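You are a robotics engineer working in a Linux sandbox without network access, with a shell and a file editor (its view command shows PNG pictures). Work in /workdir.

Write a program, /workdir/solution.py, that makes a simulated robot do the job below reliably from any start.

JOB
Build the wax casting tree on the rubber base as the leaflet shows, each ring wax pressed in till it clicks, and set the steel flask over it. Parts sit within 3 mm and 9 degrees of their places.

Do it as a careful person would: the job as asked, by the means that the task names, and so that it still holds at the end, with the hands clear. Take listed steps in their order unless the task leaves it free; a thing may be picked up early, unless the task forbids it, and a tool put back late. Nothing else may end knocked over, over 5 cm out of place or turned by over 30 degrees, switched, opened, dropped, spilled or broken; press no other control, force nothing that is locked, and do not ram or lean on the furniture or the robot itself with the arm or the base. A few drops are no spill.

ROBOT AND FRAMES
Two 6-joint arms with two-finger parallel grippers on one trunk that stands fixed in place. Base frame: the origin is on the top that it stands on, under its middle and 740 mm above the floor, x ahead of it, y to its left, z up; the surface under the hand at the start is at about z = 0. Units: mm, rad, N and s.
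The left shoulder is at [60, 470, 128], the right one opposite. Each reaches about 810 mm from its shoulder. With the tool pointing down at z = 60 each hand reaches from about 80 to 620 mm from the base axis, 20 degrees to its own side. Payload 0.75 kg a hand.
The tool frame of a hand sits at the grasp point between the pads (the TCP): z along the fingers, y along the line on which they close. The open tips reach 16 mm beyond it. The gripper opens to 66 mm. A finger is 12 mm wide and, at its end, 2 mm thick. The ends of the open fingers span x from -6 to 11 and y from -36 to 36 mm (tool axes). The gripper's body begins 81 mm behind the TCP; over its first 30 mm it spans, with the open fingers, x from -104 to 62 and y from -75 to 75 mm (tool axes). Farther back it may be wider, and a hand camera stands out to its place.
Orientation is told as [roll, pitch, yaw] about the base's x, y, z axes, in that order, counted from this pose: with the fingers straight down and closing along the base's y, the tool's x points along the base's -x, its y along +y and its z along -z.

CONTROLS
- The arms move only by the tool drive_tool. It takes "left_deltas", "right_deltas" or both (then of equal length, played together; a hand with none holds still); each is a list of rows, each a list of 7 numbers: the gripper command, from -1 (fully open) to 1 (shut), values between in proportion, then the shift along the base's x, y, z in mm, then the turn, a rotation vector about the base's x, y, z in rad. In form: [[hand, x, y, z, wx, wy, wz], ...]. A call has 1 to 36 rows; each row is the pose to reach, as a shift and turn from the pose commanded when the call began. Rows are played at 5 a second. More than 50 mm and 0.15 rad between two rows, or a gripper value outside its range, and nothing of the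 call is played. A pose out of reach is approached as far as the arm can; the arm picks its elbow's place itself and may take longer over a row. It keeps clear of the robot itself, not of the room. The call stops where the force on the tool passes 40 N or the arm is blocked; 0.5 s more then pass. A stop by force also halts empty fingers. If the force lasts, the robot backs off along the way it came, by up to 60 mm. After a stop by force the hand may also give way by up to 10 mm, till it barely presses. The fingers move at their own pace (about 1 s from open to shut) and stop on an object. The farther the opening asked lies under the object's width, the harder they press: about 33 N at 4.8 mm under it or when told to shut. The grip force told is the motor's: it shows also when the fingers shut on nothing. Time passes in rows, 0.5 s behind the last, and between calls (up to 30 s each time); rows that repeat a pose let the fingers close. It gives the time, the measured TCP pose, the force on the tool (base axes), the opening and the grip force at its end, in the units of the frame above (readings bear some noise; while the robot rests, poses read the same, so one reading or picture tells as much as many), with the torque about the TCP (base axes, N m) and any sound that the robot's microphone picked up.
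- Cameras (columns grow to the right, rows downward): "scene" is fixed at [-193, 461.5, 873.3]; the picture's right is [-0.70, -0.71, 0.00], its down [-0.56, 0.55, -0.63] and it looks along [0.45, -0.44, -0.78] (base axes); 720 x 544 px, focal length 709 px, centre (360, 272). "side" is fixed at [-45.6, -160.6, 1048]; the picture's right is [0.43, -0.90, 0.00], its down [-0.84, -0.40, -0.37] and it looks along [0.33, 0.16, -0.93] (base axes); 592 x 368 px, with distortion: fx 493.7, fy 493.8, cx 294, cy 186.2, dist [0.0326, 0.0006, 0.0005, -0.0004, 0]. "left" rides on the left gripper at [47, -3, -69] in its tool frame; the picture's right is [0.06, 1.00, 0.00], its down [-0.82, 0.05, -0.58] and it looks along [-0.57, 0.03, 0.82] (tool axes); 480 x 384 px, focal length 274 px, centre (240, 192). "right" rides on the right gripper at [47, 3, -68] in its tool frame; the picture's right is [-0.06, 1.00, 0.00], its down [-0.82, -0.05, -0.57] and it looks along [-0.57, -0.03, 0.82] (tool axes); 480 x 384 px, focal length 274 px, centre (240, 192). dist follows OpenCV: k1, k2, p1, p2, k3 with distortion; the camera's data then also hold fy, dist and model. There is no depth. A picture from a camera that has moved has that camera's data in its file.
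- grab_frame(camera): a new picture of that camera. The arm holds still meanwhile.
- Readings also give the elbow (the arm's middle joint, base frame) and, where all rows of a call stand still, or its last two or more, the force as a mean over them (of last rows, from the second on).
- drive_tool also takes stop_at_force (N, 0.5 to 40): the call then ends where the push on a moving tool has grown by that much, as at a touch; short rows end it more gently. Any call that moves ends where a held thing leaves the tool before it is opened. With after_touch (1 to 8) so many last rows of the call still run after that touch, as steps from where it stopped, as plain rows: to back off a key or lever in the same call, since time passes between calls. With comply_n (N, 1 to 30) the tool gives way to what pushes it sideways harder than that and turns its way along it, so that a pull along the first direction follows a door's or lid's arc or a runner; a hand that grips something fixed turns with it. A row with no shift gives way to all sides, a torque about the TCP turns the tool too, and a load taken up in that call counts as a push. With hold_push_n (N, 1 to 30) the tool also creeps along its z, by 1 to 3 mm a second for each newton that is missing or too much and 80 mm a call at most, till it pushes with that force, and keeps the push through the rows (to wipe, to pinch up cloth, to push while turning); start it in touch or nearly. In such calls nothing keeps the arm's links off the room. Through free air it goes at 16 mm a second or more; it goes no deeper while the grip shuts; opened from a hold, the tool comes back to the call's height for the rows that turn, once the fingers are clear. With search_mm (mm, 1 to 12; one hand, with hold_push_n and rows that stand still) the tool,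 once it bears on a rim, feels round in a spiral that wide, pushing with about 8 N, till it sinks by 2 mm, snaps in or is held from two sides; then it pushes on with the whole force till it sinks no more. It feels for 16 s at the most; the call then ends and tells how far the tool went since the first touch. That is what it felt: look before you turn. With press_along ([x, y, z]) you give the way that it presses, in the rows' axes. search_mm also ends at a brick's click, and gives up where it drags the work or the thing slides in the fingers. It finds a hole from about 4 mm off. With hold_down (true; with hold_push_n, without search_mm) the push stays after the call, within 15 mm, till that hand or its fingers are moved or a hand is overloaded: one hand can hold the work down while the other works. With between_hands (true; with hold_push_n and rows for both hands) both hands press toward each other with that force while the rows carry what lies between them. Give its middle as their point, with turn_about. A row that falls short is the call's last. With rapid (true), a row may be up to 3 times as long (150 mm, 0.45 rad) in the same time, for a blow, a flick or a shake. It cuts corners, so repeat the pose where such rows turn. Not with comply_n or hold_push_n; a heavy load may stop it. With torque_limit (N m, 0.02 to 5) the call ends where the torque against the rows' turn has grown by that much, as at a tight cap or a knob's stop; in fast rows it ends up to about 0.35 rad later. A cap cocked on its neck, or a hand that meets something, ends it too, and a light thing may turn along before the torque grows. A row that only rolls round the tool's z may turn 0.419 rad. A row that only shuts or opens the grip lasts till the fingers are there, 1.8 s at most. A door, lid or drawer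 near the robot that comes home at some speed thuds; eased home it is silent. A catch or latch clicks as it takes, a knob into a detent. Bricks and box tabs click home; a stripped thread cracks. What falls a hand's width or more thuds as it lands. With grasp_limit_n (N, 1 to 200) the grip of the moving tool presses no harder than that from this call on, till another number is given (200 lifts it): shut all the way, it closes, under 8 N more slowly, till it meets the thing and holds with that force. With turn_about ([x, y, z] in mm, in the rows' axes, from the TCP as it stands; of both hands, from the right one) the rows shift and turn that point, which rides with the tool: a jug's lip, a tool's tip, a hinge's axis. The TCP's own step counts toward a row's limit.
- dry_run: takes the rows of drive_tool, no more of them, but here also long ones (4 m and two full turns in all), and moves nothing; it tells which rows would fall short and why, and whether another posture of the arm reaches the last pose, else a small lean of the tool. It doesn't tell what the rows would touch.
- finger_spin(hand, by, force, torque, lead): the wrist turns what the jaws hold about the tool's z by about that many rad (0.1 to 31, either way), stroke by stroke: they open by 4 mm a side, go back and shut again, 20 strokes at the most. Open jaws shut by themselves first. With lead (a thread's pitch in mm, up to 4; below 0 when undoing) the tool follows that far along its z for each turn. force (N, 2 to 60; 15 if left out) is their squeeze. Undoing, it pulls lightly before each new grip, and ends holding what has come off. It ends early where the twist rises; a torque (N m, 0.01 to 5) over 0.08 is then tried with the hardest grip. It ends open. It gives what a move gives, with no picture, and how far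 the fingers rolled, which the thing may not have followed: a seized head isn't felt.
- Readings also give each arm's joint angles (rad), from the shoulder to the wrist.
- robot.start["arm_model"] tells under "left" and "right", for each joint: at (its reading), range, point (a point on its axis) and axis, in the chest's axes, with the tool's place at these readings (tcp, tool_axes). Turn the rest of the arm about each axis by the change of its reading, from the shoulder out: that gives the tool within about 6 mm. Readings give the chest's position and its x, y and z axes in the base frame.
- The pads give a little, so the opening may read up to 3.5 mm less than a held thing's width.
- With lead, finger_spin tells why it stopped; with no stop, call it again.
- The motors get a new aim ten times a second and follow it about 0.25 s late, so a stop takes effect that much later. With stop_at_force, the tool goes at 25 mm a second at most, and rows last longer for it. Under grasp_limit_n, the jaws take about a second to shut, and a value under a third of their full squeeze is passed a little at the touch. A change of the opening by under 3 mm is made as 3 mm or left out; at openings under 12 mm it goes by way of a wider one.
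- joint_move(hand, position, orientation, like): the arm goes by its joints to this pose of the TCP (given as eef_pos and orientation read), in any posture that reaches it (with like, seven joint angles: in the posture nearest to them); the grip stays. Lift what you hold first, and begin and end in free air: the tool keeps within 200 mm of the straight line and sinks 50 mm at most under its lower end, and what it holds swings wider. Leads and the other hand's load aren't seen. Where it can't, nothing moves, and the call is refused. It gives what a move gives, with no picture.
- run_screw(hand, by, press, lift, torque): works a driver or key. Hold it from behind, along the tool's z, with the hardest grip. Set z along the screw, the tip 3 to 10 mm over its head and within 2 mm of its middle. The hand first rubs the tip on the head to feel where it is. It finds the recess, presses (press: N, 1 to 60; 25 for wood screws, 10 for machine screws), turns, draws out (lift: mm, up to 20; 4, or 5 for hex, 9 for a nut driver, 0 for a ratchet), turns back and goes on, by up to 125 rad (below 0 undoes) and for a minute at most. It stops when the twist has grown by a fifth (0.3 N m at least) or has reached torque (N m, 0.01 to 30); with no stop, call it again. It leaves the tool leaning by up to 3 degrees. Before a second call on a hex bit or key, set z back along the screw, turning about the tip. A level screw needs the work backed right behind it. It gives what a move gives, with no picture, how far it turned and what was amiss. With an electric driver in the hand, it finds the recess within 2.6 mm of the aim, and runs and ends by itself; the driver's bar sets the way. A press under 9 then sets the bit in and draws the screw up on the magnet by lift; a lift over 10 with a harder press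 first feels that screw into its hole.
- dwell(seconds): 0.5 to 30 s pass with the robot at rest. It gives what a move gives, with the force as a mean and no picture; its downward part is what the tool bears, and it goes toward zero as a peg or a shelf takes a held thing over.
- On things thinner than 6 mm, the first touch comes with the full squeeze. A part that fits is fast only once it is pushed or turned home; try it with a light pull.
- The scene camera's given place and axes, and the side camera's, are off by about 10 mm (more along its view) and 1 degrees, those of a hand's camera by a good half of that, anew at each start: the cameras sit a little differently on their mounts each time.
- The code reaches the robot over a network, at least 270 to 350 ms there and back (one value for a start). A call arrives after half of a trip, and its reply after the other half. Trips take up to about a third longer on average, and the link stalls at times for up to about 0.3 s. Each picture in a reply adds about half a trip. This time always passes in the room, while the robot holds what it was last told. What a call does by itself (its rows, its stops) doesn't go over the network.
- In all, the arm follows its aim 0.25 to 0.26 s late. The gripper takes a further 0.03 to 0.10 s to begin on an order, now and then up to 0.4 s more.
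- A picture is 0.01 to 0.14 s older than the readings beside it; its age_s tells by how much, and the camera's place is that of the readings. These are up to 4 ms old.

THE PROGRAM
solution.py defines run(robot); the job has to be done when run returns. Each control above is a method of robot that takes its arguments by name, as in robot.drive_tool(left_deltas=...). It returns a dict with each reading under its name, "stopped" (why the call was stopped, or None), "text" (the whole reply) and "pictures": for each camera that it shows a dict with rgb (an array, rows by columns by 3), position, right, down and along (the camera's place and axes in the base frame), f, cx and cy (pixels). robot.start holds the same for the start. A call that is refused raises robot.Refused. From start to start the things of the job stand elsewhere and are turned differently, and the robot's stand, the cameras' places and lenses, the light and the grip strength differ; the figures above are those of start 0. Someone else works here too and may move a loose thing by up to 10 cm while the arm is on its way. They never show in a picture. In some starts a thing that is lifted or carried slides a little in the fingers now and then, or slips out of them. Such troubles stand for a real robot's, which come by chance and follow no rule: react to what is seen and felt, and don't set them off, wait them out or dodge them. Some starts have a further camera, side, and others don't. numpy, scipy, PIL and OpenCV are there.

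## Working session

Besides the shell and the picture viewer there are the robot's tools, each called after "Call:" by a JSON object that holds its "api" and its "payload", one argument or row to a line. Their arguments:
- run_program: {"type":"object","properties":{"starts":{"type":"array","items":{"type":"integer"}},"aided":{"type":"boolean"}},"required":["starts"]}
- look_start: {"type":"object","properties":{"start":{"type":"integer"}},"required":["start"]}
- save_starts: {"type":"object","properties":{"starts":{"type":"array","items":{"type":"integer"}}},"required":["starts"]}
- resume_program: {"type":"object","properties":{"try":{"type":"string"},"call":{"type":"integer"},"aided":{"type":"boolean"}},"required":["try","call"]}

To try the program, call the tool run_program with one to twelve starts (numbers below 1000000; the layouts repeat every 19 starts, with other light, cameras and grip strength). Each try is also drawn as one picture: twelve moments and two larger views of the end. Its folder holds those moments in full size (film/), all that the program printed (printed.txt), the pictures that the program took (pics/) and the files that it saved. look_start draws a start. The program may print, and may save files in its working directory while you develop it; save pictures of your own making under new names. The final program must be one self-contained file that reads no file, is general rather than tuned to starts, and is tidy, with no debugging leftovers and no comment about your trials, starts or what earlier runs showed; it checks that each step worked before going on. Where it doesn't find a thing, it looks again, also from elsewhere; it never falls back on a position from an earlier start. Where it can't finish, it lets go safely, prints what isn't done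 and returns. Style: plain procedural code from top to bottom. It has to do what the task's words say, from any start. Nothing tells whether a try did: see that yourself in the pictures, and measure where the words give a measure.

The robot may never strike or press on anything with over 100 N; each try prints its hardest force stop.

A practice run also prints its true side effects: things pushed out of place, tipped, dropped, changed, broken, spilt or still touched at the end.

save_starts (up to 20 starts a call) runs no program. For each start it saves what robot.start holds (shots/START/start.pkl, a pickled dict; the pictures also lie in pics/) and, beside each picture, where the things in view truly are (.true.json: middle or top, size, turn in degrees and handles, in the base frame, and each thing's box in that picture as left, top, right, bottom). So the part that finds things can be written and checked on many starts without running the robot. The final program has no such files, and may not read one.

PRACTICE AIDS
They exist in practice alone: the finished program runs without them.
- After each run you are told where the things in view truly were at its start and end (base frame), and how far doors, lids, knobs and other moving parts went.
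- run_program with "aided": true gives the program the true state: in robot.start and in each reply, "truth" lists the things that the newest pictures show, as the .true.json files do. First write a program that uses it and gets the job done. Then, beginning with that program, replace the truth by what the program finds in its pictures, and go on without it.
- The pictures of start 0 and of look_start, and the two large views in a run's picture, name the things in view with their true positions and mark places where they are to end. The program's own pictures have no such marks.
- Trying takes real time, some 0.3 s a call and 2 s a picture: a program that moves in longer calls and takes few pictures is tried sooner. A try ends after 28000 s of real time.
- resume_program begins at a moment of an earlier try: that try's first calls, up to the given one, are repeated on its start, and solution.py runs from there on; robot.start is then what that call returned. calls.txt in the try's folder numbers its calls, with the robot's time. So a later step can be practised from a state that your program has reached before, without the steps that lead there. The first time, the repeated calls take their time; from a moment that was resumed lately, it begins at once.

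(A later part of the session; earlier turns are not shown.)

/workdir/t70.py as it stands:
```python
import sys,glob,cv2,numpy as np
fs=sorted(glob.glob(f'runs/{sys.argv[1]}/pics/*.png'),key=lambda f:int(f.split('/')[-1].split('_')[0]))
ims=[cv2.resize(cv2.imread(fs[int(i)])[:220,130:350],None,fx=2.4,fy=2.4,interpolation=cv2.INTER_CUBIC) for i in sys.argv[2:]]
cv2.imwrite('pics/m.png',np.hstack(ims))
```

Call:
{"api": "run_program", "payload": {
  "starts": [261,262,263,321,322,266,267,287,269,213]
}}

```text
start 261: the program ran to its end; ended at 2026 s after 931 calls; force stops 0; side effects: none; picture: runs/072_start261/film.png
truly, at the start (base frame, mm): rubber sprue base middle [339.0, -172.0, 11.0], turned -32.0 degrees; red sprue rod middle [360.0, 120.0, 42.0], turned -90.0 degrees; orange wax runner middle [416.0, 253.0, 6.0], turned 62.0 degrees; red wax spacer middle [199.0, -89.0, 17.0], turned -25.0 degrees; yellow wax runner middle [305.0, 451.0, 6.0], turned 140.0 degrees; steel casting flask middle [408.0, -383.0, 60.0], turned -165.0 degrees; blue ring wax middle [270.0, 310.0, 25.0], turned 0.0 degrees; blue ring wax middle [270.0, 270.0, 25.0], turned 0.0 degrees; blue ring wax middle [270.0, 230.0, 25.0], turned 0.0 degrees; blue ring wax middle [270.0, 190.0, 25.0], turned 0.0 degrees; green ring wax middle [183.0, -367.0, 4.0], turned -101.0 degrees; green ring wax middle [91.0, -21.0, 4.0], turned -172.0 degrees; green ring wax middle [274.0, -27.0, 4.0], turned 114.0 degrees; green ring wax middle [168.0, -261.0, 4.0], turned 111.0 degrees; purple ring wax middle [438.0, 70.0, 5.0], turned 133.0 degrees; casting leaflet middle [601.0, 21.0, 133.0], turned -94.0 degrees
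truly, at the end (base frame, mm): rubber sprue base middle [340.0, -172.0, 11.0], turned -32.0 degrees; red sprue rod middle [340.0, -172.0, 44.0], turned -32.0 degrees; red wax spacer middle [341.0, -172.0, 51.0], turned -2.0 degrees; yellow wax runner middle [341.0, -172.0, 74.0], turned -33.0 degrees; steel casting flask middle [340.0, -172.0, 66.0], turned -106.0 degrees; blue ring wax middle [326.0, -195.0, 43.0], turned 57.0 degrees; blue ring wax middle [355.0, -149.0, 43.0], turned 59.0 degrees; blue ring wax middle [364.0, -186.0, 43.0], turned -123.0 degrees; blue ring wax middle [317.0, -157.0, 43.0], turned 58.0 degrees; green ring wax middle [318.0, -157.0, 89.0], turned 57.0 degrees; green ring wax middle [356.0, -149.0, 89.0], turned 57.0 degrees; green ring wax middle [326.0, -195.0, 89.0], turned 57.0 degrees; green ring wax middle [364.0, -187.0, 89.0], turned 60.0 degrees; purple ring wax middle [341.0, -172.0, 93.0], turned 60.0 degrees
Setback: the blue ring does not show where it was.
The tree stands in its flask.

start 262: the program ran to its end; ended at 1287 s after 669 calls; force stops 0; side effects: none; picture: runs/072_start262/film.png
truly, at the start (base frame, mm): rubber sprue base middle [322.0, -74.0, 11.0], turned 94.0 degrees; red sprue rod middle [360.0, 120.0, 42.0], turned -90.0 degrees; orange wax runner middle [113.0, 195.0, 6.0], turned 62.0 degrees; red wax spacer middle [221.0, -425.0, 17.0], turned -93.0 degrees; yellow wax runner middle [177.0, -13.0, 6.0], turned 32.0 degrees; steel casting flask middle [184.0, -309.0, 60.0], turned 106.0 degrees; blue ring wax middle [270.0, 310.0, 25.0], turned 0.0 degrees; blue ring wax middle [270.0, 270.0, 25.0], turned 0.0 degrees; blue ring wax middle [270.0, 230.0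, 25.0], turned 0.0 degrees; blue ring wax middle [270.0, 190.0, 25.0], turned 0.0 degrees; green ring wax middle [327.0, -293.0, 4.0], turned 28.0 degrees; green ring wax middle [330.0, -191.0, 4.0], turned 120.0 degrees; green ring wax middle [135.0, -127.0, 4.0], turned -63.0 degrees; green ring wax middle [454.0, -274.0, 4.0], turned 129.0 degrees; purple ring wax middle [449.0, -21.0, 5.0], turned 123.0 degrees; casting leaflet middle [612.0, -2.0, 133.0], turned -94.0 degrees
truly, at the end (base frame, mm): rubber sprue base middle [323.0, -75.0, 11.0], turned 94.0 degrees; red sprue rod middle [324.0, -75.0, 44.0], turned -179.0 degrees; orange wax runner middle [324.0, -75.0, 28.0], turned -88.0 degrees; red wax spacer middle [324.0, -75.0, 51.0], turned 119.0 degrees; yellow wax runner middle [324.0, -75.0, 74.0], turned 3.0 degrees; steel casting flask middle [323.0, -75.0, 66.0], turned -41.0 degrees; blue ring wax middle [325.0, -103.0, 43.0], turned 93.0 degrees; blue ring wax middle [296.0, -76.0, 43.0], turned -88.0 degrees; blue ring wax middle [322.0, -48.0, 43.0], turned -87.0 degrees; blue ring wax middle [351.0, -74.0, 43.0], turned -87.0 degrees; green ring wax middle [325.0, -103.0, 89.0], turned 93.0 degrees; green ring wax middle [297.0, -77.0, 89.0], turned 94.0 degrees; green ring wax middle [352.0, -74.0, 89.0], turned 95.0 degrees; green ring wax middle [323.0, -48.0, 89.0], turned 91.0 degrees; purple ring wax middle [324.0, -75.0, 93.0], turned -89.0 degrees
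The tree stands in its flask.

start 263: the program ran to its end; ended at 1734 s after 875 calls; force stops 0; side effects: none; picture: runs/072_start263/film.png
truly, at the start (base frame, mm): rubber sprue base middle [385.0, -159.0, 11.0], turned -10.0 degrees; red sprue rod middle [360.0, 120.0, 42.0], turned -90.0 degrees; orange wax runner middle [104.0, 284.0, 6.0], turned 112.0 degrees; red wax spacer middle [152.0, 0.0, 17.0], turned -1.0 degrees; yellow wax runner middle [420.0, 301.0, 6.0], turned -158.0 degrees; steel casting flask middle [387.0, -401.0, 60.0], turned -75.0 degrees; blue ring wax middle [270.0, 310.0, 25.0], turned 0.0 degrees; blue ring wax middle [270.0, 270.0, 25.0], turned 0.0 degrees; blue ring wax middle [270.0, 230.0, 25.0], turned 0.0 degrees; blue ring wax middle [270.0, 190.0, 25.0], turned 0.0 degrees; green ring wax middle [416.0, 50.0, 4.0], turned -59.0 degrees; green ring wax middle [295.0, -59.0, 4.0], turned 45.0 degrees; green ring wax middle [182.0, -359.0, 4.0], turned -126.0 degrees; green ring wax middle [363.0, -301.0, 4.0], turned 111.0 degrees; purple ring wax middle [236.0, 107.0, 5.0], turned 130.0 degrees; casting leaflet middle [590.0, -50.0, 133.0], turned -89.0 degrees
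truly, at the end (base frame, mm): rubber sprue base middle [385.0, -159.0, 11.0], turned -10.0 degrees; red sprue rod middle [385.0, -159.0, 44.0], turned 169.0 degrees; orange wax runner middle [385.0, -159.0, 28.0], turned -10.0 degrees; red wax spacer middle [386.0, -159.0, 51.0], turned 173.0 degrees; yellow wax runner middle [385.0, -159.0, 74.0], turned -100.0 degrees; steel casting flask middle [385.0, -158.0, 66.0], turned -53.0 degrees; blue ring wax middle [358.0, -154.0, 43.0], turned 81.0 degrees; blue ring wax middle [380.0, -186.0, 43.0], turned 79.0 degrees; blue ring wax middle [390.0, -132.0, 43.0], turned 76.0 degrees; blue ring wax middle [412.0, -164.0, 43.0], turned -102.0 degrees; green ring wax middle [412.0, -164.0, 89.0], turned 79.0 degrees; green ring wax middle [380.0, -186.0, 89.0], turned 81.0 degrees; green ring wax middle [358.0, -154.0, 89.0], turned 80.0 degrees; green ring wax middle [390.0, -132.0, 89.0], turned 76.0 degrees; purple ring wax middle [385.0, -159.0, 93.0], turned -102.0 degrees
Setback: the right arm was stopped: stopped in row 2 (right hand): the held thing left the tool; the commanded pose is now the measured one.
Setback: the green ring does not show where it was.
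The tree stands in its flask.

start 321: the program ran to its end; ended at 1433 s after 712 calls; force stops 0; side effects: none; picture: runs/072_start321/film.png
truly, at the start (base frame, mm): rubber sprue base middle [66.0, -144.0, 11.0], turned -153.0 degrees; red sprue rod middle [360.0, 120.0, 42.0], turned -90.0 degrees; orange wax runner middle [157.0, 329.0, 6.0], turned -10.0 degrees; red wax spacer middle [363.0, 19.0, 17.0], turned 176.0 degrees; yellow wax runner middle [301.0, 426.0, 6.0], turned 112.0 degrees; steel casting flask middle [388.0, -256.0, 60.0], turned 39.0 degrees; blue ring wax middle [270.0, 310.0, 25.0], turned 0.0 degrees; blue ring wax middle [270.0, 270.0, 25.0], turned 0.0 degrees; blue ring wax middle [270.0, 230.0, 25.0], turned 0.0 degrees; blue ring wax middle [270.0, 190.0, 25.0], turned 0.0 degrees; green ring wax middle [300.0, 7.0, 4.0], turned 155.0 degrees; green ring wax middle [300.0, 91.0, 4.0], turned 134.0 degrees; green ring wax middle [208.0, -242.0, 4.0], turned -90.0 degrees; green ring wax middle [431.0, -105.0, 4.0], turned 148.0 degrees; purple ring wax middle [341.0, -358.0, 5.0], turned -89.0 degrees; casting leaflet middle [614.0, -46.0, 133.0], turned -90.0 degrees
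truly, at the end (base frame, mm): rubber sprue base middle [66.0, -143.0, 11.0], turned -154.0 degrees; red sprue rod middle [65.0, -142.0, 44.0], turned 28.0 degrees; orange wax runner middle [65.0, -142.0, 28.0], turned 118.0 degrees; red wax spacer middle [65.0, -142.0, 51.0], turned -90.0 degrees; yellow wax runner middle [66.0, -142.0, 74.0], turned -152.0 degrees; steel casting flask middle [65.0, -143.0, 66.0], turned 95.0 degrees; blue ring wax middle [90.0, -129.0, 43.0], turned -65.0 degrees; blue ring wax middle [41.0, -155.0, 43.0], turned 121.0 degrees; blue ring wax middle [79.0, -167.0, 43.0], turned -65.0 degrees; green ring wax middle [78.0, -166.0, 89.0], turned 118.0 degrees; green ring wax middle [53.0, -118.0, 89.0], turned 119.0 degrees; green ring wax middle [90.0, -129.0, 89.0], turned 117.0 degrees; green ring wax middle [41.0, -155.0, 89.0], turned 119.0 degrees; purple ring wax middle [65.0, -142.0, 93.0], turned -62.0 degrees
The tree stands in its flask.

start 322: the program ran to its end; ended at 1560 s after 746 calls; force stops 0; side effects: none; picture: runs/072_start322/film.png
truly, at the start (base frame, mm): rubber sprue base middle [21.0, -134.0, 11.0], turned -29.0 degrees; red sprue rod middle [310.0, 120.0, 42.0], turned -90.0 degrees; orange wax runner middle [160.0, -54.0, 6.0], turned 166.0 degrees; red wax spacer middle [382.0, 15.0, 17.0], turned -76.0 degrees; yellow wax runner middle [136.0, 149.0, 6.0], turned -147.0 degrees; steel casting flask middle [349.0, -103.0, 60.0], turned -60.0 degrees; blue ring wax middle [220.0, 310.0, 25.0], turned 0.0 degrees; blue ring wax middle [220.0, 270.0, 25.0], turned 0.0 degrees; blue ring wax middle [220.0, 230.0, 25.0], turned 0.0 degrees; blue ring wax middle [220.0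, 190.0, 25.0], turned 0.0 degrees; green ring wax middle [313.0, 28.0, 4.0], turned 56.0 degrees; green ring wax middle [130.0, -201.0, 4.0], turned -21.0 degrees; green ring wax middle [339.0, -279.0, 4.0], turned 157.0 degrees; green ring wax middle [301.0, -378.0, 4.0], turned -123.0 degrees; purple ring wax middle [187.0, -369.0, 5.0], turned -53.0 degrees; casting leaflet middle [536.0, 1.0, 133.0], turned -89.0 degrees
truly, at the end (base frame, mm): rubber sprue base middle [21.0, -136.0, 11.0], turned -27.0 degrees; red sprue rod middle [21.0, -135.0, 44.0], turned 154.0 degrees; orange wax runner middle [21.0, -135.0, 28.0], turned -116.0 degrees; red wax spacer middle [20.0, -135.0, 51.0], turned -89.0 degrees; yellow wax runner middle [20.0, -135.0, 74.0], turned -26.0 degrees; steel casting flask middle [20.0, -136.0, 66.0], turned -28.0 degrees; blue ring wax middle [45.0, -148.0, 43.0], turned 62.0 degrees; blue ring wax middle [8.0, -160.0, 43.0], turned 68.0 degrees; blue ring wax middle [33.0, -111.0, 43.0], turned 64.0 degrees; blue ring wax middle [-4.0, -123.0, 43.0], turned 63.0 degrees; green ring wax middle [32.0, -111.0, 89.0], turned -119.0 degrees; green ring wax middle [8.0, -160.0, 89.0], turned -119.0 degrees; green ring wax middle [45.0, -147.0, 89.0], turned -116.0 degrees; green ring wax middle [-4.0, -123.0, 89.0], turned -118.0 degrees; purple ring wax middle [20.0, -135.0, 93.0], turned -118.0 degrees
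The tree stands in its flask.

start 266: the program ran to its end; ended at 1356 s after 710 calls; force stops 0; side effects: none; picture: runs/072_start266/film.png
truly, at the start (base frame, mm): rubber sprue base middle [222.0, 23.0, 11.0], turned -16.0 degrees; red sprue rod middle [360.0, 120.0, 42.0], turned -90.0 degrees; orange wax runner middle [99.0, 190.0, 6.0], turned 65.0 degrees; red wax spacer middle [406.0, -145.0, 17.0], turned 177.0 degrees; yellow wax runner middle [442.0, 409.0, 6.0], turned -158.0 degrees; steel casting flask middle [372.0, -364.0, 60.0], turned -162.0 degrees; blue ring wax middle [270.0, 310.0, 25.0], turned 0.0 degrees; blue ring wax middle [270.0, 270.0, 25.0], turned 0.0 degrees; blue ring wax middle [270.0, 230.0, 25.0], turned 0.0 degrees; blue ring wax middle [270.0, 190.0, 25.0], turned 0.0 degrees; green ring wax middle [247.0, -87.0, 4.0], turned 140.0 degrees; green ring wax middle [416.0, -50.0, 4.0], turned -109.0 degrees; green ring wax middle [116.0, -90.0, 4.0], turned 36.0 degrees; green ring wax middle [407.0, 3.0, 4.0], turned -64.0 degrees; purple ring wax middle [311.0, -220.0, 5.0], turned -68.0 degrees; casting leaflet middle [586.0, 73.0, 133.0], turned -84.0 degrees
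truly, at the end (base frame, mm): rubber sprue base middle [222.0, 23.0, 11.0], turned -16.0 degrees; red sprue rod middle [223.0, 22.0, 44.0], turned 74.0 degrees; orange wax runner middle [223.0, 22.0, 28.0], turned 164.0 degrees; red wax spacer middle [223.0, 22.0, 51.0], turned -109.0 degrees; yellow wax runner middle [223.0, 22.0, 74.0], turned 164.0 degrees; steel casting flask middle [222.0, 24.0, 66.0], turned -87.0 degrees; blue ring wax middle [230.0, 49.0, 43.0], turned -15.0 degrees; blue ring wax middle [249.0, 15.0, 43.0], turned 165.0 degrees; blue ring wax middle [196.0, 30.0, 43.0], turned -17.0 degrees; blue ring wax middle [215.0, -4.0, 43.0], turned -17.0 degrees; green ring wax middle [230.0, 49.0, 89.0], turned -14.0 degrees; green ring wax middle [215.0, -4.0, 89.0], turned -15.0 degrees; green ring wax middle [196.0, 30.0, 89.0], turned -14.0 degrees; green ring wax middle [249.0, 14.0, 89.0], turned -17.0 degrees; purple ring wax middle [223.0, 22.0, 93.0], turned 165.0 degrees
The tree stands in its flask.

start 267: the program ran to its end; ended at 1670 s after 834 calls; force stops 0; side effects: none; picture: runs/072_start267/film.png
truly, at the start (base frame, mm): rubber sprue base middle [285.0, 15.0, 11.0], turned -95.0 degrees; red sprue rod middle [360.0, 120.0, 42.0], turned -90.0 degrees; orange wax runner middle [260.0, 408.0, 6.0], turned 14.0 degrees; red wax spacer middle [183.0, 42.0, 17.0], turned -92.0 degrees; yellow wax runner middle [598.0, 228.0, 6.0], turned 128.0 degrees; steel casting flask middle [117.0, -216.0, 60.0], turned 131.0 degrees; blue ring wax middle [270.0, 310.0, 25.0], turned 0.0 degrees; blue ring wax middle [270.0, 270.0, 25.0], turned 0.0 degrees; blue ring wax middle [270.0, 230.0, 25.0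], turned 0.0 degrees; blue ring wax middle [270.0, 190.0, 25.0], turned 0.0 degrees; green ring wax middle [406.0, 12.0, 4.0], turned 106.0 degrees; green ring wax middle [230.0, -401.0, 4.0], turned -96.0 degrees; green ring wax middle [408.0, -117.0, 4.0], turned 166.0 degrees; green ring wax middle [366.0, -229.0, 4.0], turned 179.0 degrees; purple ring wax middle [255.0, 106.0, 5.0], turned 88.0 degrees; casting leaflet middle [564.0, -54.0, 133.0], turned -86.0 degrees
truly, at the end (base frame, mm): rubber sprue base middle [284.0, 16.0, 11.0], turned -95.0 degrees; red sprue rod middle [284.0, 16.0, 44.0], turned 84.0 degrees; orange wax runner middle [284.0, 16.0, 28.0], turned -96.0 degrees; red wax spacer middle [285.0, 16.0, 51.0], turned -93.0 degrees; yellow wax runner middle [285.0, 16.0, 74.0], turned 84.0 degrees; steel casting flask middle [284.0, 17.0, 66.0], turned -24.0 degrees; blue ring wax middle [312.0, 13.0, 43.0], turned -95.0 degrees; blue ring wax middle [257.0, 18.0, 43.0], turned 86.0 degrees; blue ring wax middle [282.0, -12.0, 43.0], turned 85.0 degrees; blue ring wax middle [287.0, 43.0, 43.0], turned -97.0 degrees; green ring wax middle [257.0, 18.0, 89.0], turned 83.0 degrees; green ring wax middle [287.0, 43.0, 89.0], turned 84.0 degrees; green ring wax middle [282.0, -12.0, 89.0], turned 81.0 degrees; green ring wax middle [312.0, 13.0, 89.0], turned 85.0 degrees; purple ring wax middle [285.0, 16.0, 93.0], turned 79.0 degrees
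The tree stands in its flask.

start 287: the program ran to its end; ended at 1403 s after 726 calls; force stops 0; side effects: none; picture: runs/072_start287/film.png
truly, at the start (base frame, mm): rubber sprue base middle [139.0, 230.0, 11.0], turned -101.0 degrees; red sprue rod middle [360.0, 120.0, 42.0], turned -90.0 degrees; orange wax runner middle [340.0, 267.0, 6.0], turned 170.0 degrees; red wax spacer middle [250.0, -32.0, 17.0], turned 50.0 degrees; yellow wax runner middle [206.0, 422.0, 6.0], turned -91.0 degrees; steel casting flask middle [336.0, -221.0, 60.0], turned 132.0 degrees; blue ring wax middle [270.0, 310.0, 25.0], turned 0.0 degrees; blue ring wax middle [270.0, 270.0, 25.0], turned 0.0 degrees; blue ring wax middle [270.0, 230.0, 25.0], turned 0.0 degrees; blue ring wax middle [270.0, 190.0, 25.0], turned 0.0 degrees; green ring wax middle [387.0, -6.0, 4.0], turned 82.0 degrees; green ring wax middle [97.0, -303.0, 4.0], turned -49.0 degrees; green ring wax middle [471.0, -28.0, 4.0], turned -91.0 degrees; green ring wax middle [310.0, -57.0, 4.0], turned 121.0 degrees; purple ring wax middle [426.0, -95.0, 5.0], turned 55.0 degrees
truly, at the end (base frame, mm): rubber sprue base middle [138.0, 229.0, 11.0], turned -101.0 degrees; red sprue rod middle [138.0, 228.0, 44.0], turned -101.0 degrees; orange wax runner middle [139.0, 228.0, 28.0], turned 169.0 degrees; red wax spacer middle [139.0, 228.0, 51.0], turned 151.0 degrees; yellow wax runner middle [138.0, 227.0, 74.0], turned -11.0 degrees; steel casting flask middle [138.0, 229.0, 66.0], turned -59.0 degrees; blue ring wax middle [166.0, 223.0, 43.0], turned 82.0 degrees; blue ring wax middle [144.0, 255.0, 43.0], turned 82.0 degrees; blue ring wax middle [134.0, 201.0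, 43.0], turned -97.0 degrees; blue ring wax middle [112.0, 233.0, 43.0], turned 79.0 degrees; green ring wax middle [133.0, 200.0, 89.0], turned -103.0 degrees; green ring wax middle [165.0, 222.0, 89.0], turned -102.0 degrees; green ring wax middle [111.0, 233.0, 89.0], turned 76.0 degrees; green ring wax middle [144.0, 254.0, 89.0], turned -102.0 degrees; purple ring wax middle [138.0, 227.0, 93.0], turned 80.0 degrees
The tree stands in its flask.

start 269: the program ran to its end; ended at 1585 s after 798 calls; force stops 0; side effects: none; picture: runs/072_start269/film.png
truly, at the start (base frame, mm): rubber sprue base middle [146.0, -80.0, 11.0], turned -63.0 degrees; red sprue rod middle [260.0, 120.0, 42.0], turned -90.0 degrees; orange wax runner middle [342.0, 50.0, 6.0], turned -161.0 degrees; red wax spacer middle [323.0, -212.0, 17.0], turned -67.0 degrees; yellow wax runner middle [422.0, 361.0, 6.0], turned -139.0 degrees; steel casting flask middle [300.0, -59.0, 60.0], turned -95.0 degrees; blue ring wax middle [170.0, 310.0, 25.0], turned 0.0 degrees; blue ring wax middle [170.0, 270.0, 25.0], turned 0.0 degrees; blue ring wax middle [170.0, 230.0, 25.0], turned 0.0 degrees; blue ring wax middle [170.0, 190.0, 25.0], turned 0.0 degrees; green ring wax middle [241.0, -253.0, 4.0], turned -43.0 degrees; green ring wax middle [-16.0, -95.0, 4.0], turned -108.0 degrees; green ring wax middle [279.0, -200.0, 4.0], turned -153.0 degrees; green ring wax middle [-38.0, -303.0, 4.0], turned 38.0 degrees; purple ring wax middle [141.0, 62.0, 5.0], turned 35.0 degrees; casting leaflet middle [507.0, -49.0, 133.0], turned -93.0 degrees
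truly, at the end (base frame, mm): rubber sprue base middle [147.0, -80.0, 11.0], turned -63.0 degrees; red sprue rod middle [146.0, -79.0, 44.0], turned 117.0 degrees; orange wax runner middle [146.0, -80.0, 28.0], turned -153.0 degrees; red wax spacer middle [146.0, -80.0, 51.0], turned -134.0 degrees; yellow wax runner middle [147.0, -79.0, 74.0], turned -63.0 degrees; steel casting flask middle [146.0, -79.0, 66.0], turned -99.0 degrees; blue ring wax middle [122.0, -92.0, 43.0], turned 119.0 degrees; blue ring wax middle [134.0, -55.0, 43.0], turned 116.0 degrees; blue ring wax middle [159.0, -104.0, 43.0], turned -63.0 degrees; blue ring wax middle [171.0, -67.0, 43.0], turned -60.0 degrees; green ring wax middle [171.0, -67.0, 89.0], turned 117.0 degrees; green ring wax middle [122.0, -92.0, 89.0], turned 118.0 degrees; green ring wax middle [159.0, -104.0, 89.0], turned 117.0 degrees; green ring wax middle [134.0, -55.0, 89.0], turned 116.0 degrees; purple ring wax middle [146.0, -79.0, 93.0], turned -63.0 degrees
The tree stands in its flask.

start 213: the program ran to its end; ended at 1543 s after 815 calls; force stops 0; side effects: none; picture: runs/072_start213/film.png
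truly, at the start (base frame, mm): rubber sprue base middle [305.0, 3.0, 11.0], turned 104.0 degrees; red sprue rod middle [360.0, 120.0, 42.0], turned -90.0 degrees; orange wax runner middle [360.0, 272.0, 6.0], turned -79.0 degrees; red wax spacer middle [230.0, -137.0, 17.0], turned -157.0 degrees; yellow wax runner middle [196.0, 182.0, 6.0], turned -18.0 degrees; steel casting flask middle [337.0, -243.0, 60.0], turned -87.0 degrees; blue ring wax middle [270.0, 310.0, 25.0], turned 0.0 degrees; blue ring wax middle [270.0, 270.0, 25.0], turned 0.0 degrees; blue ring wax middle [270.0, 230.0, 25.0], turned 0.0 degrees; blue ring wax middle [270.0, 190.0, 25.0], turned 0.0 degrees; green ring wax middle [414.0, -19.0, 4.0], turned 144.0 degrees; green ring wax middle [136.0, 22.0, 4.0], turned 150.0 degrees; green ring wax middle [161.0, -168.0, 4.0], turned -169.0 degrees; green ring wax middle [341.0, -378.0, 4.0], turned -9.0 degrees; purple ring wax middle [423.0, -185.0, 5.0], turned 5.0 degrees; casting leaflet middle [584.0, 66.0, 133.0], turned -88.0 degrees
truly, at the end (base frame, mm): rubber sprue base middle [306.0, 3.0, 11.0], turned 104.0 degrees; red sprue rod middle [306.0, 3.0, 44.0], turned -76.0 degrees; orange wax runner middle [306.0, 3.0, 28.0], turned -166.0 degrees; red wax spacer middle [307.0, 3.0, 51.0], turned -109.0 degrees; yellow wax runner middle [307.0, 2.0, 74.0], turned -166.0 degrees; steel casting flask middle [306.0, 3.0, 66.0], turned -44.0 degrees; blue ring wax middle [333.0, 10.0, 43.0], turned -75.0 degrees; blue ring wax middle [280.0, -4.0, 43.0], turned 102.0 degrees; blue ring wax middle [313.0, -24.0, 43.0], turned 104.0 degrees; blue ring wax middle [300.0, 29.0, 43.0], turned -74.0 degrees; green ring wax middle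 [280.0, -4.0, 89.0], turned 102.0 degrees; green ring wax middle [300.0, 29.0, 89.0], turned 107.0 degrees; green ring wax middle [313.0, -24.0, 89.0], turned 109.0 degrees; green ring wax middle [333.0, 9.0, 89.0], turned 106.0 degrees; purple ring wax middle [306.0, 3.0, 93.0], turned -77.0 degrees
Setback: a purple ring did not click.
The tree stands in its flask.
```

```bash
cd /workdir
cmp solution.py final_071.py && echo same
./py t70.py 072_start261 -15 -14 -13 -12 && cp pics/m.png pics/m261.png
./py t70.py 072_start321 -15 -14 -13 -12 && cp pics/m.png pics/m321.png
for d in runs/071_start* runs/072_start*; do echo "$d: $(grep -ci 'left the tool' $d/calls.txt) left-the-tool, $(grep -ci thud $d/calls.txt) thud"; done; head -5 runs/072_start263/calls.txt; ls runs/072_start263
```

```text
same
runs/071_start251: 0 left-the-tool, 0 thud
runs/071_start252: 0 left-the-tool, 0 thud
runs/071_start253: 0 left-the-tool, 0 thud
runs/071_start254: 0 left-the-tool, 0 thud
runs/071_start255: 0 left-the-tool, 0 thud
runs/071_start256: 0 left-the-tool, 0 thud
runs/071_start257: 0 left-the-tool, 0 thud
runs/071_start258: 0 left-the-tool, 0 thud
runs/071_start259: 0 left-the-tool, 0 thud
runs/071_start260: 0 left-the-tool, 0 thud
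runs/072_start213: 0 left-the-tool, 0 thud
runs/072_start261: 0 left-the-tool, 0 thud
runs/072_start262: 0 left-the-tool, 0 thud
runs/072_start263: 0 left-the-tool, 0 thud
runs/072_start266: 0 left-the-tool, 0 thud
runs/072_start267: 0 left-the-tool, 0 thud
runs/072_start269: 0 left-the-tool, 0 thud
runs/072_start287: 0 left-the-tool, 0 thud
runs/072_start321: 0 left-the-tool, 0 thud
runs/072_start322: 0 left-the-tool, 0 thud
1 0.9 s joint_move
2 3.9 s drive_tool
3 4.9 s joint_move
4 7.3 s drive_tool
5 8.9 s drive_tool
calls.txt
film
film.png
pics
printed.txt
solution.py
```

View /workdir/pics/m261.png

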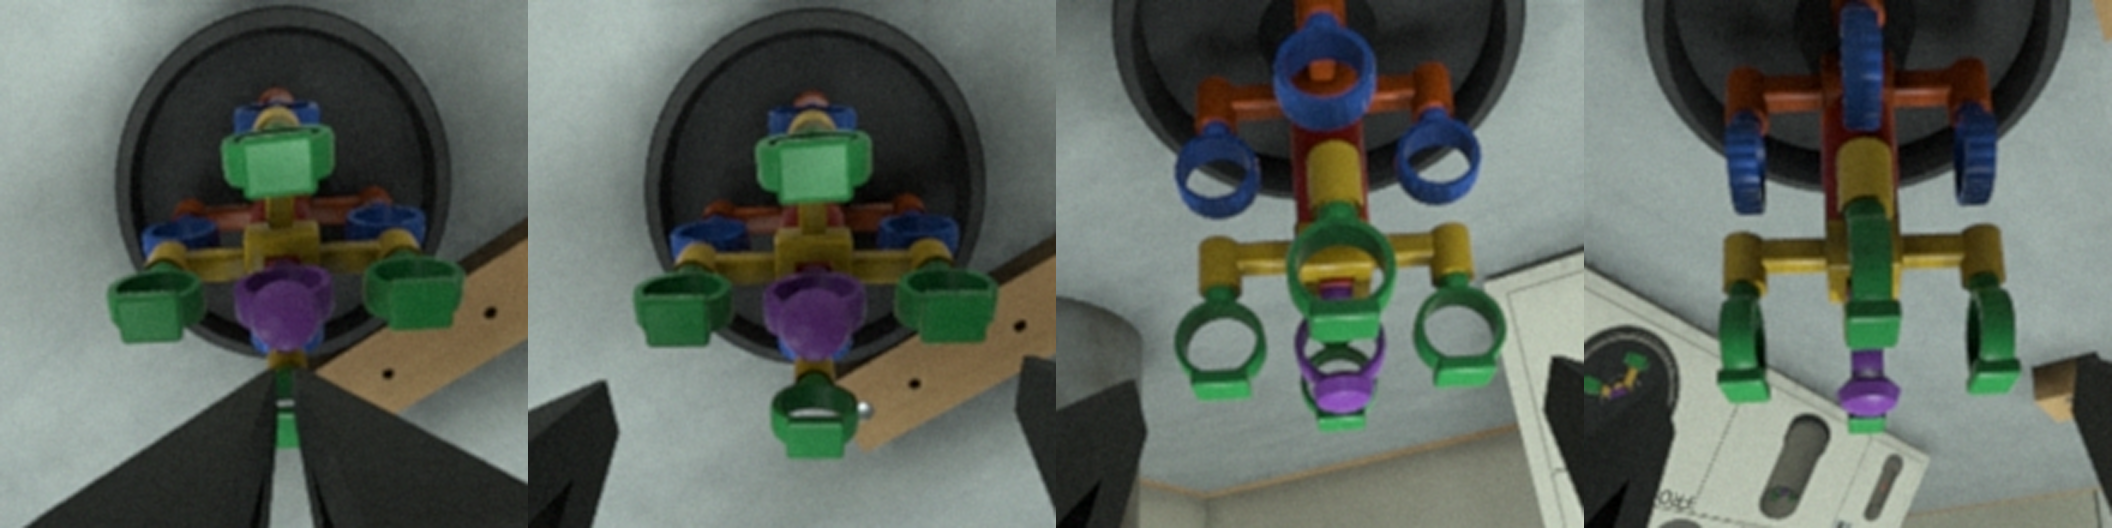

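View /workdir/pics/m321.png

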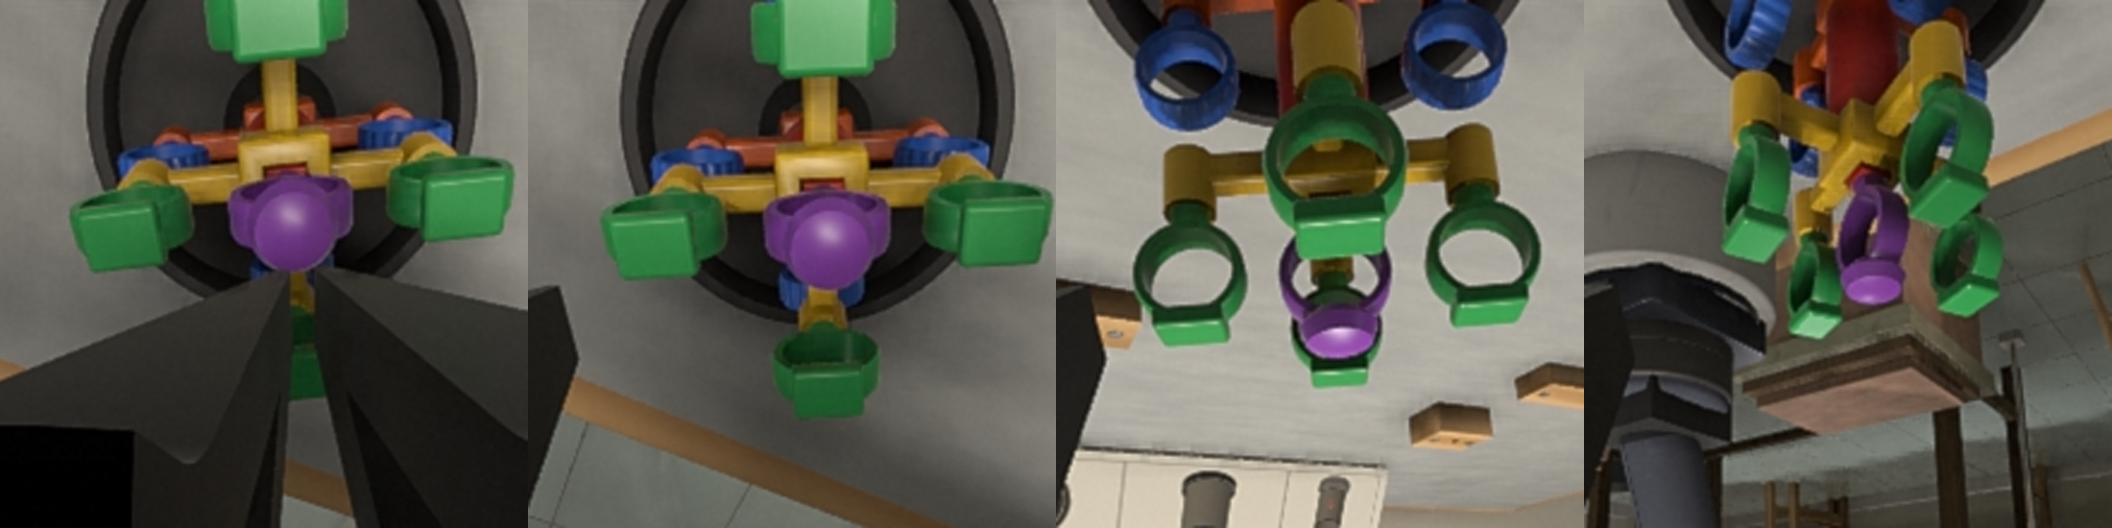

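View /workdir/runs/072_start263/film.png

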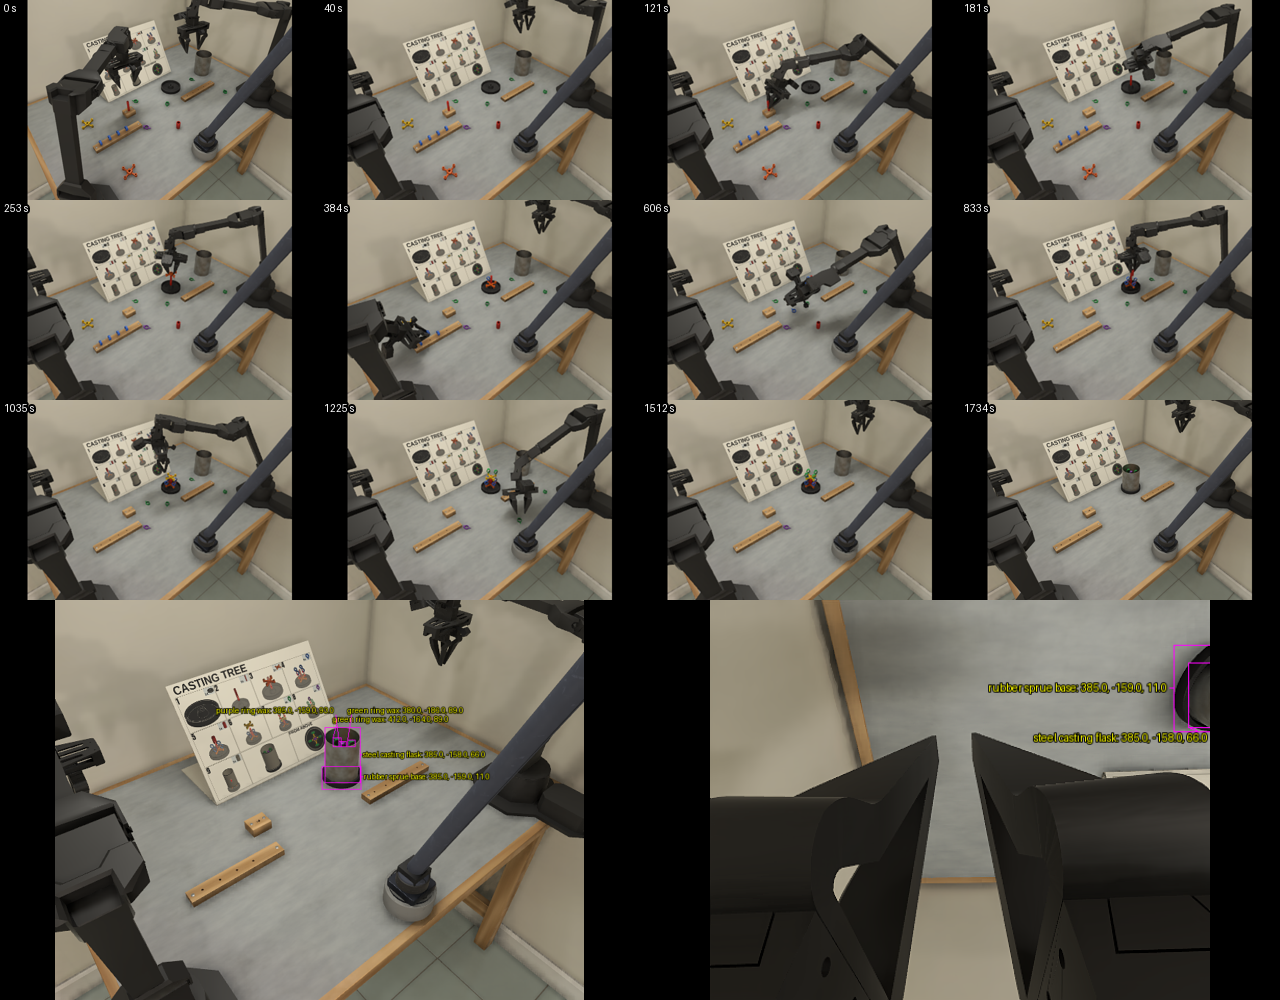

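```bash
cd /workdir
cat sheet.py; ls runs/072_start261/pics/*.png | wc -l; ls runs/072_start263/pics/*.png | wc -l; grep -n "Setback" -B12 -A12 solution.py | sed -n 1,70p; grep -n "does not show where" -B22 -A4 solution.py
```

```text
import sys,glob,cv2,numpy as np
fs=sorted(glob.glob(f'runs/{sys.argv[1]}/pics/*.png'),key=lambda f:int(f.split('/')[-1].split('_')[0]))
a,b=int(sys.argv[2]),int(sys.argv[3]);w=int(sys.argv[4]) if len(sys.argv)>4 else 160;n=1600//w
ims=[]
for i in range(a,min(b,len(fs))):
    im=cv2.resize(cv2.imread(fs[i])[:288,60:420],(w,w*4//5),interpolation=cv2.INTER_AREA);cv2.putText(im,str(i),(2,w*4//5-4),0,.45,(0,255,255),1);ims.append(im)
ims+=[ims[0]*0]*(-len(ims)%n)
cv2.imwrite('pics/m.png',np.vstack([np.hstack(ims[k:k+n]) for k in range(0,len(ims),n)]));print(len(fs))
285
268
2310-    return sum(t.clicks + (t.seat is not None) for t in world.things)
2311-
2312-
2313-def clear_hands():
2314-    """Sets down what the hands still hold, and parks the arms."""
2315-    for arm in world.arms * 2:
2316-        try:
2317-            free_hands()
2318-            for thing in load(arm)[:1]:
2319-                get_rid_of(arm, thing)
2320-            park(arm)
2321-        except (Trouble, ValueError) as trouble:
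2322:            print(f'Setback: {trouble}.')
2323-
2324-
2325-def run(robot):
2326-    """Works on till the job is done, or till setbacks no longer lead to progress."""
2327-    world.robot = robot
2328-    world.arms = [new_arm(name, robot.start) for name in ('left', 'right')]
2329-    setbacks = []
2330-    while len(setbacks) < 40 and setbacks.count(progress()) < 8:
2331-        try:
2332-            if world.base is None:
2333-                survey()
2334-            recover(bool(setbacks))
2335-            build_tree()
2336-            break
2337-        except (Trouble, ValueError) as trouble:
2338:            print(f'Setback: {trouble}.')
2339-            setbacks.append(progress())
2340-    clear_hands()
2341-    seated = [(t.kind, t.colour) for t in (tree() if world.base else []) if t.clicks == 1 or t.kind not in RINGS]
2342-    undone = [f'{count - seated.count(key)} {title(new_thing(*key, None))}'
2343-              for key, count in WANTED.items() if seated.count(key) < count]
2344-    print(f'Not done; still to be seated: {", ".join(undone)}.' if undone else 'The tree stands in its flask.')
1568-
1569-
1570-def mark_astray(*things):
1571-    world.astray += [t for t in things if not any(t is u for u in world.astray)]
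1572-
1573-
1574-def lineage(thing):
1575-    """A thing with all that it is mounted on, the lowest first."""
1576-    return lineage(thing.owner) + [thing] if hasattr(thing, 'kind') else []
1577-
1578-
1579-def watch(arm, thing=None, slide=0):
1580-    """Looks at what the hand holds, and at a thing with all that it is mounted on."""
1581-    pic, rod = look(arm), part('rod', 'red')
1582-    if rod.owner is world.base and any(t.kind == 'runner' for t in lineage(thing)):
1583-        refit_rod(pic, rod)
1584-    for held in load(arm):
1585-        if not refit_held(pic, held):
1586-            raise Trouble(f'the {title(held)} does not show in the fingers')
1587-    unseen = [t for t in lineage(thing) if refit(pic, t, slide if t.owner is None else slide // 3) is False]
1588-    if unseen and unseen[-1] is thing:
1589-        mark_astray(*unseen)
1590:        raise Trouble(f'the {title(thing)} does not show where it was')
1591-    return pic
1592-
1593-
1594-def find_tree_turn(pic):
```

View /workdir/runs/072_start261/film.png

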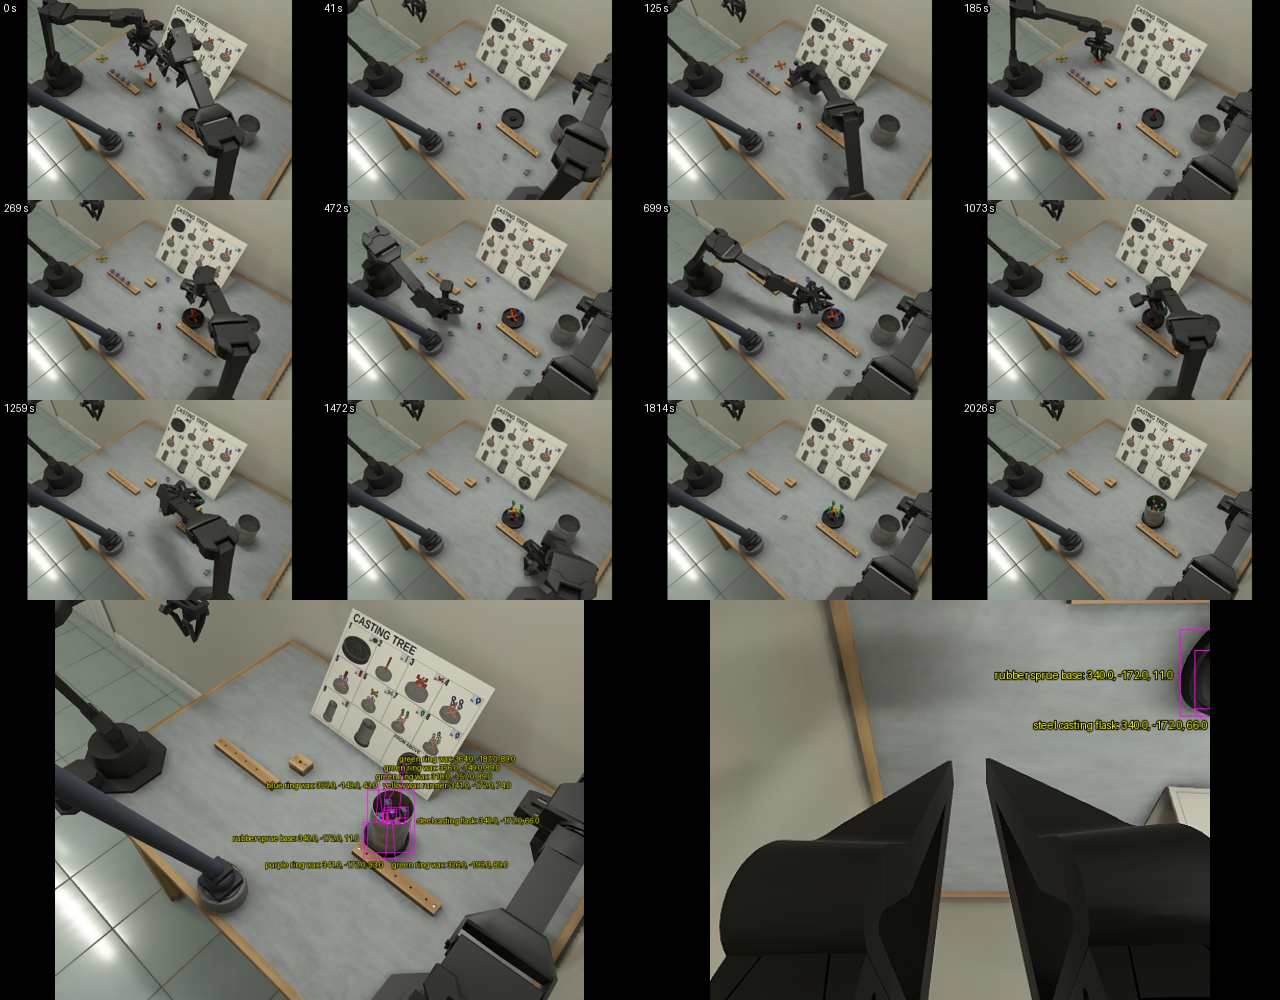

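```bash
cd /workdir && ./py sheet.py 072_start261 45 165 133 && cp pics/m.png pics/s261.png && ./py sheet.py 072_start263 45 225 106 && cp pics/m.png pics/s263.png
```

```text
285
268
```

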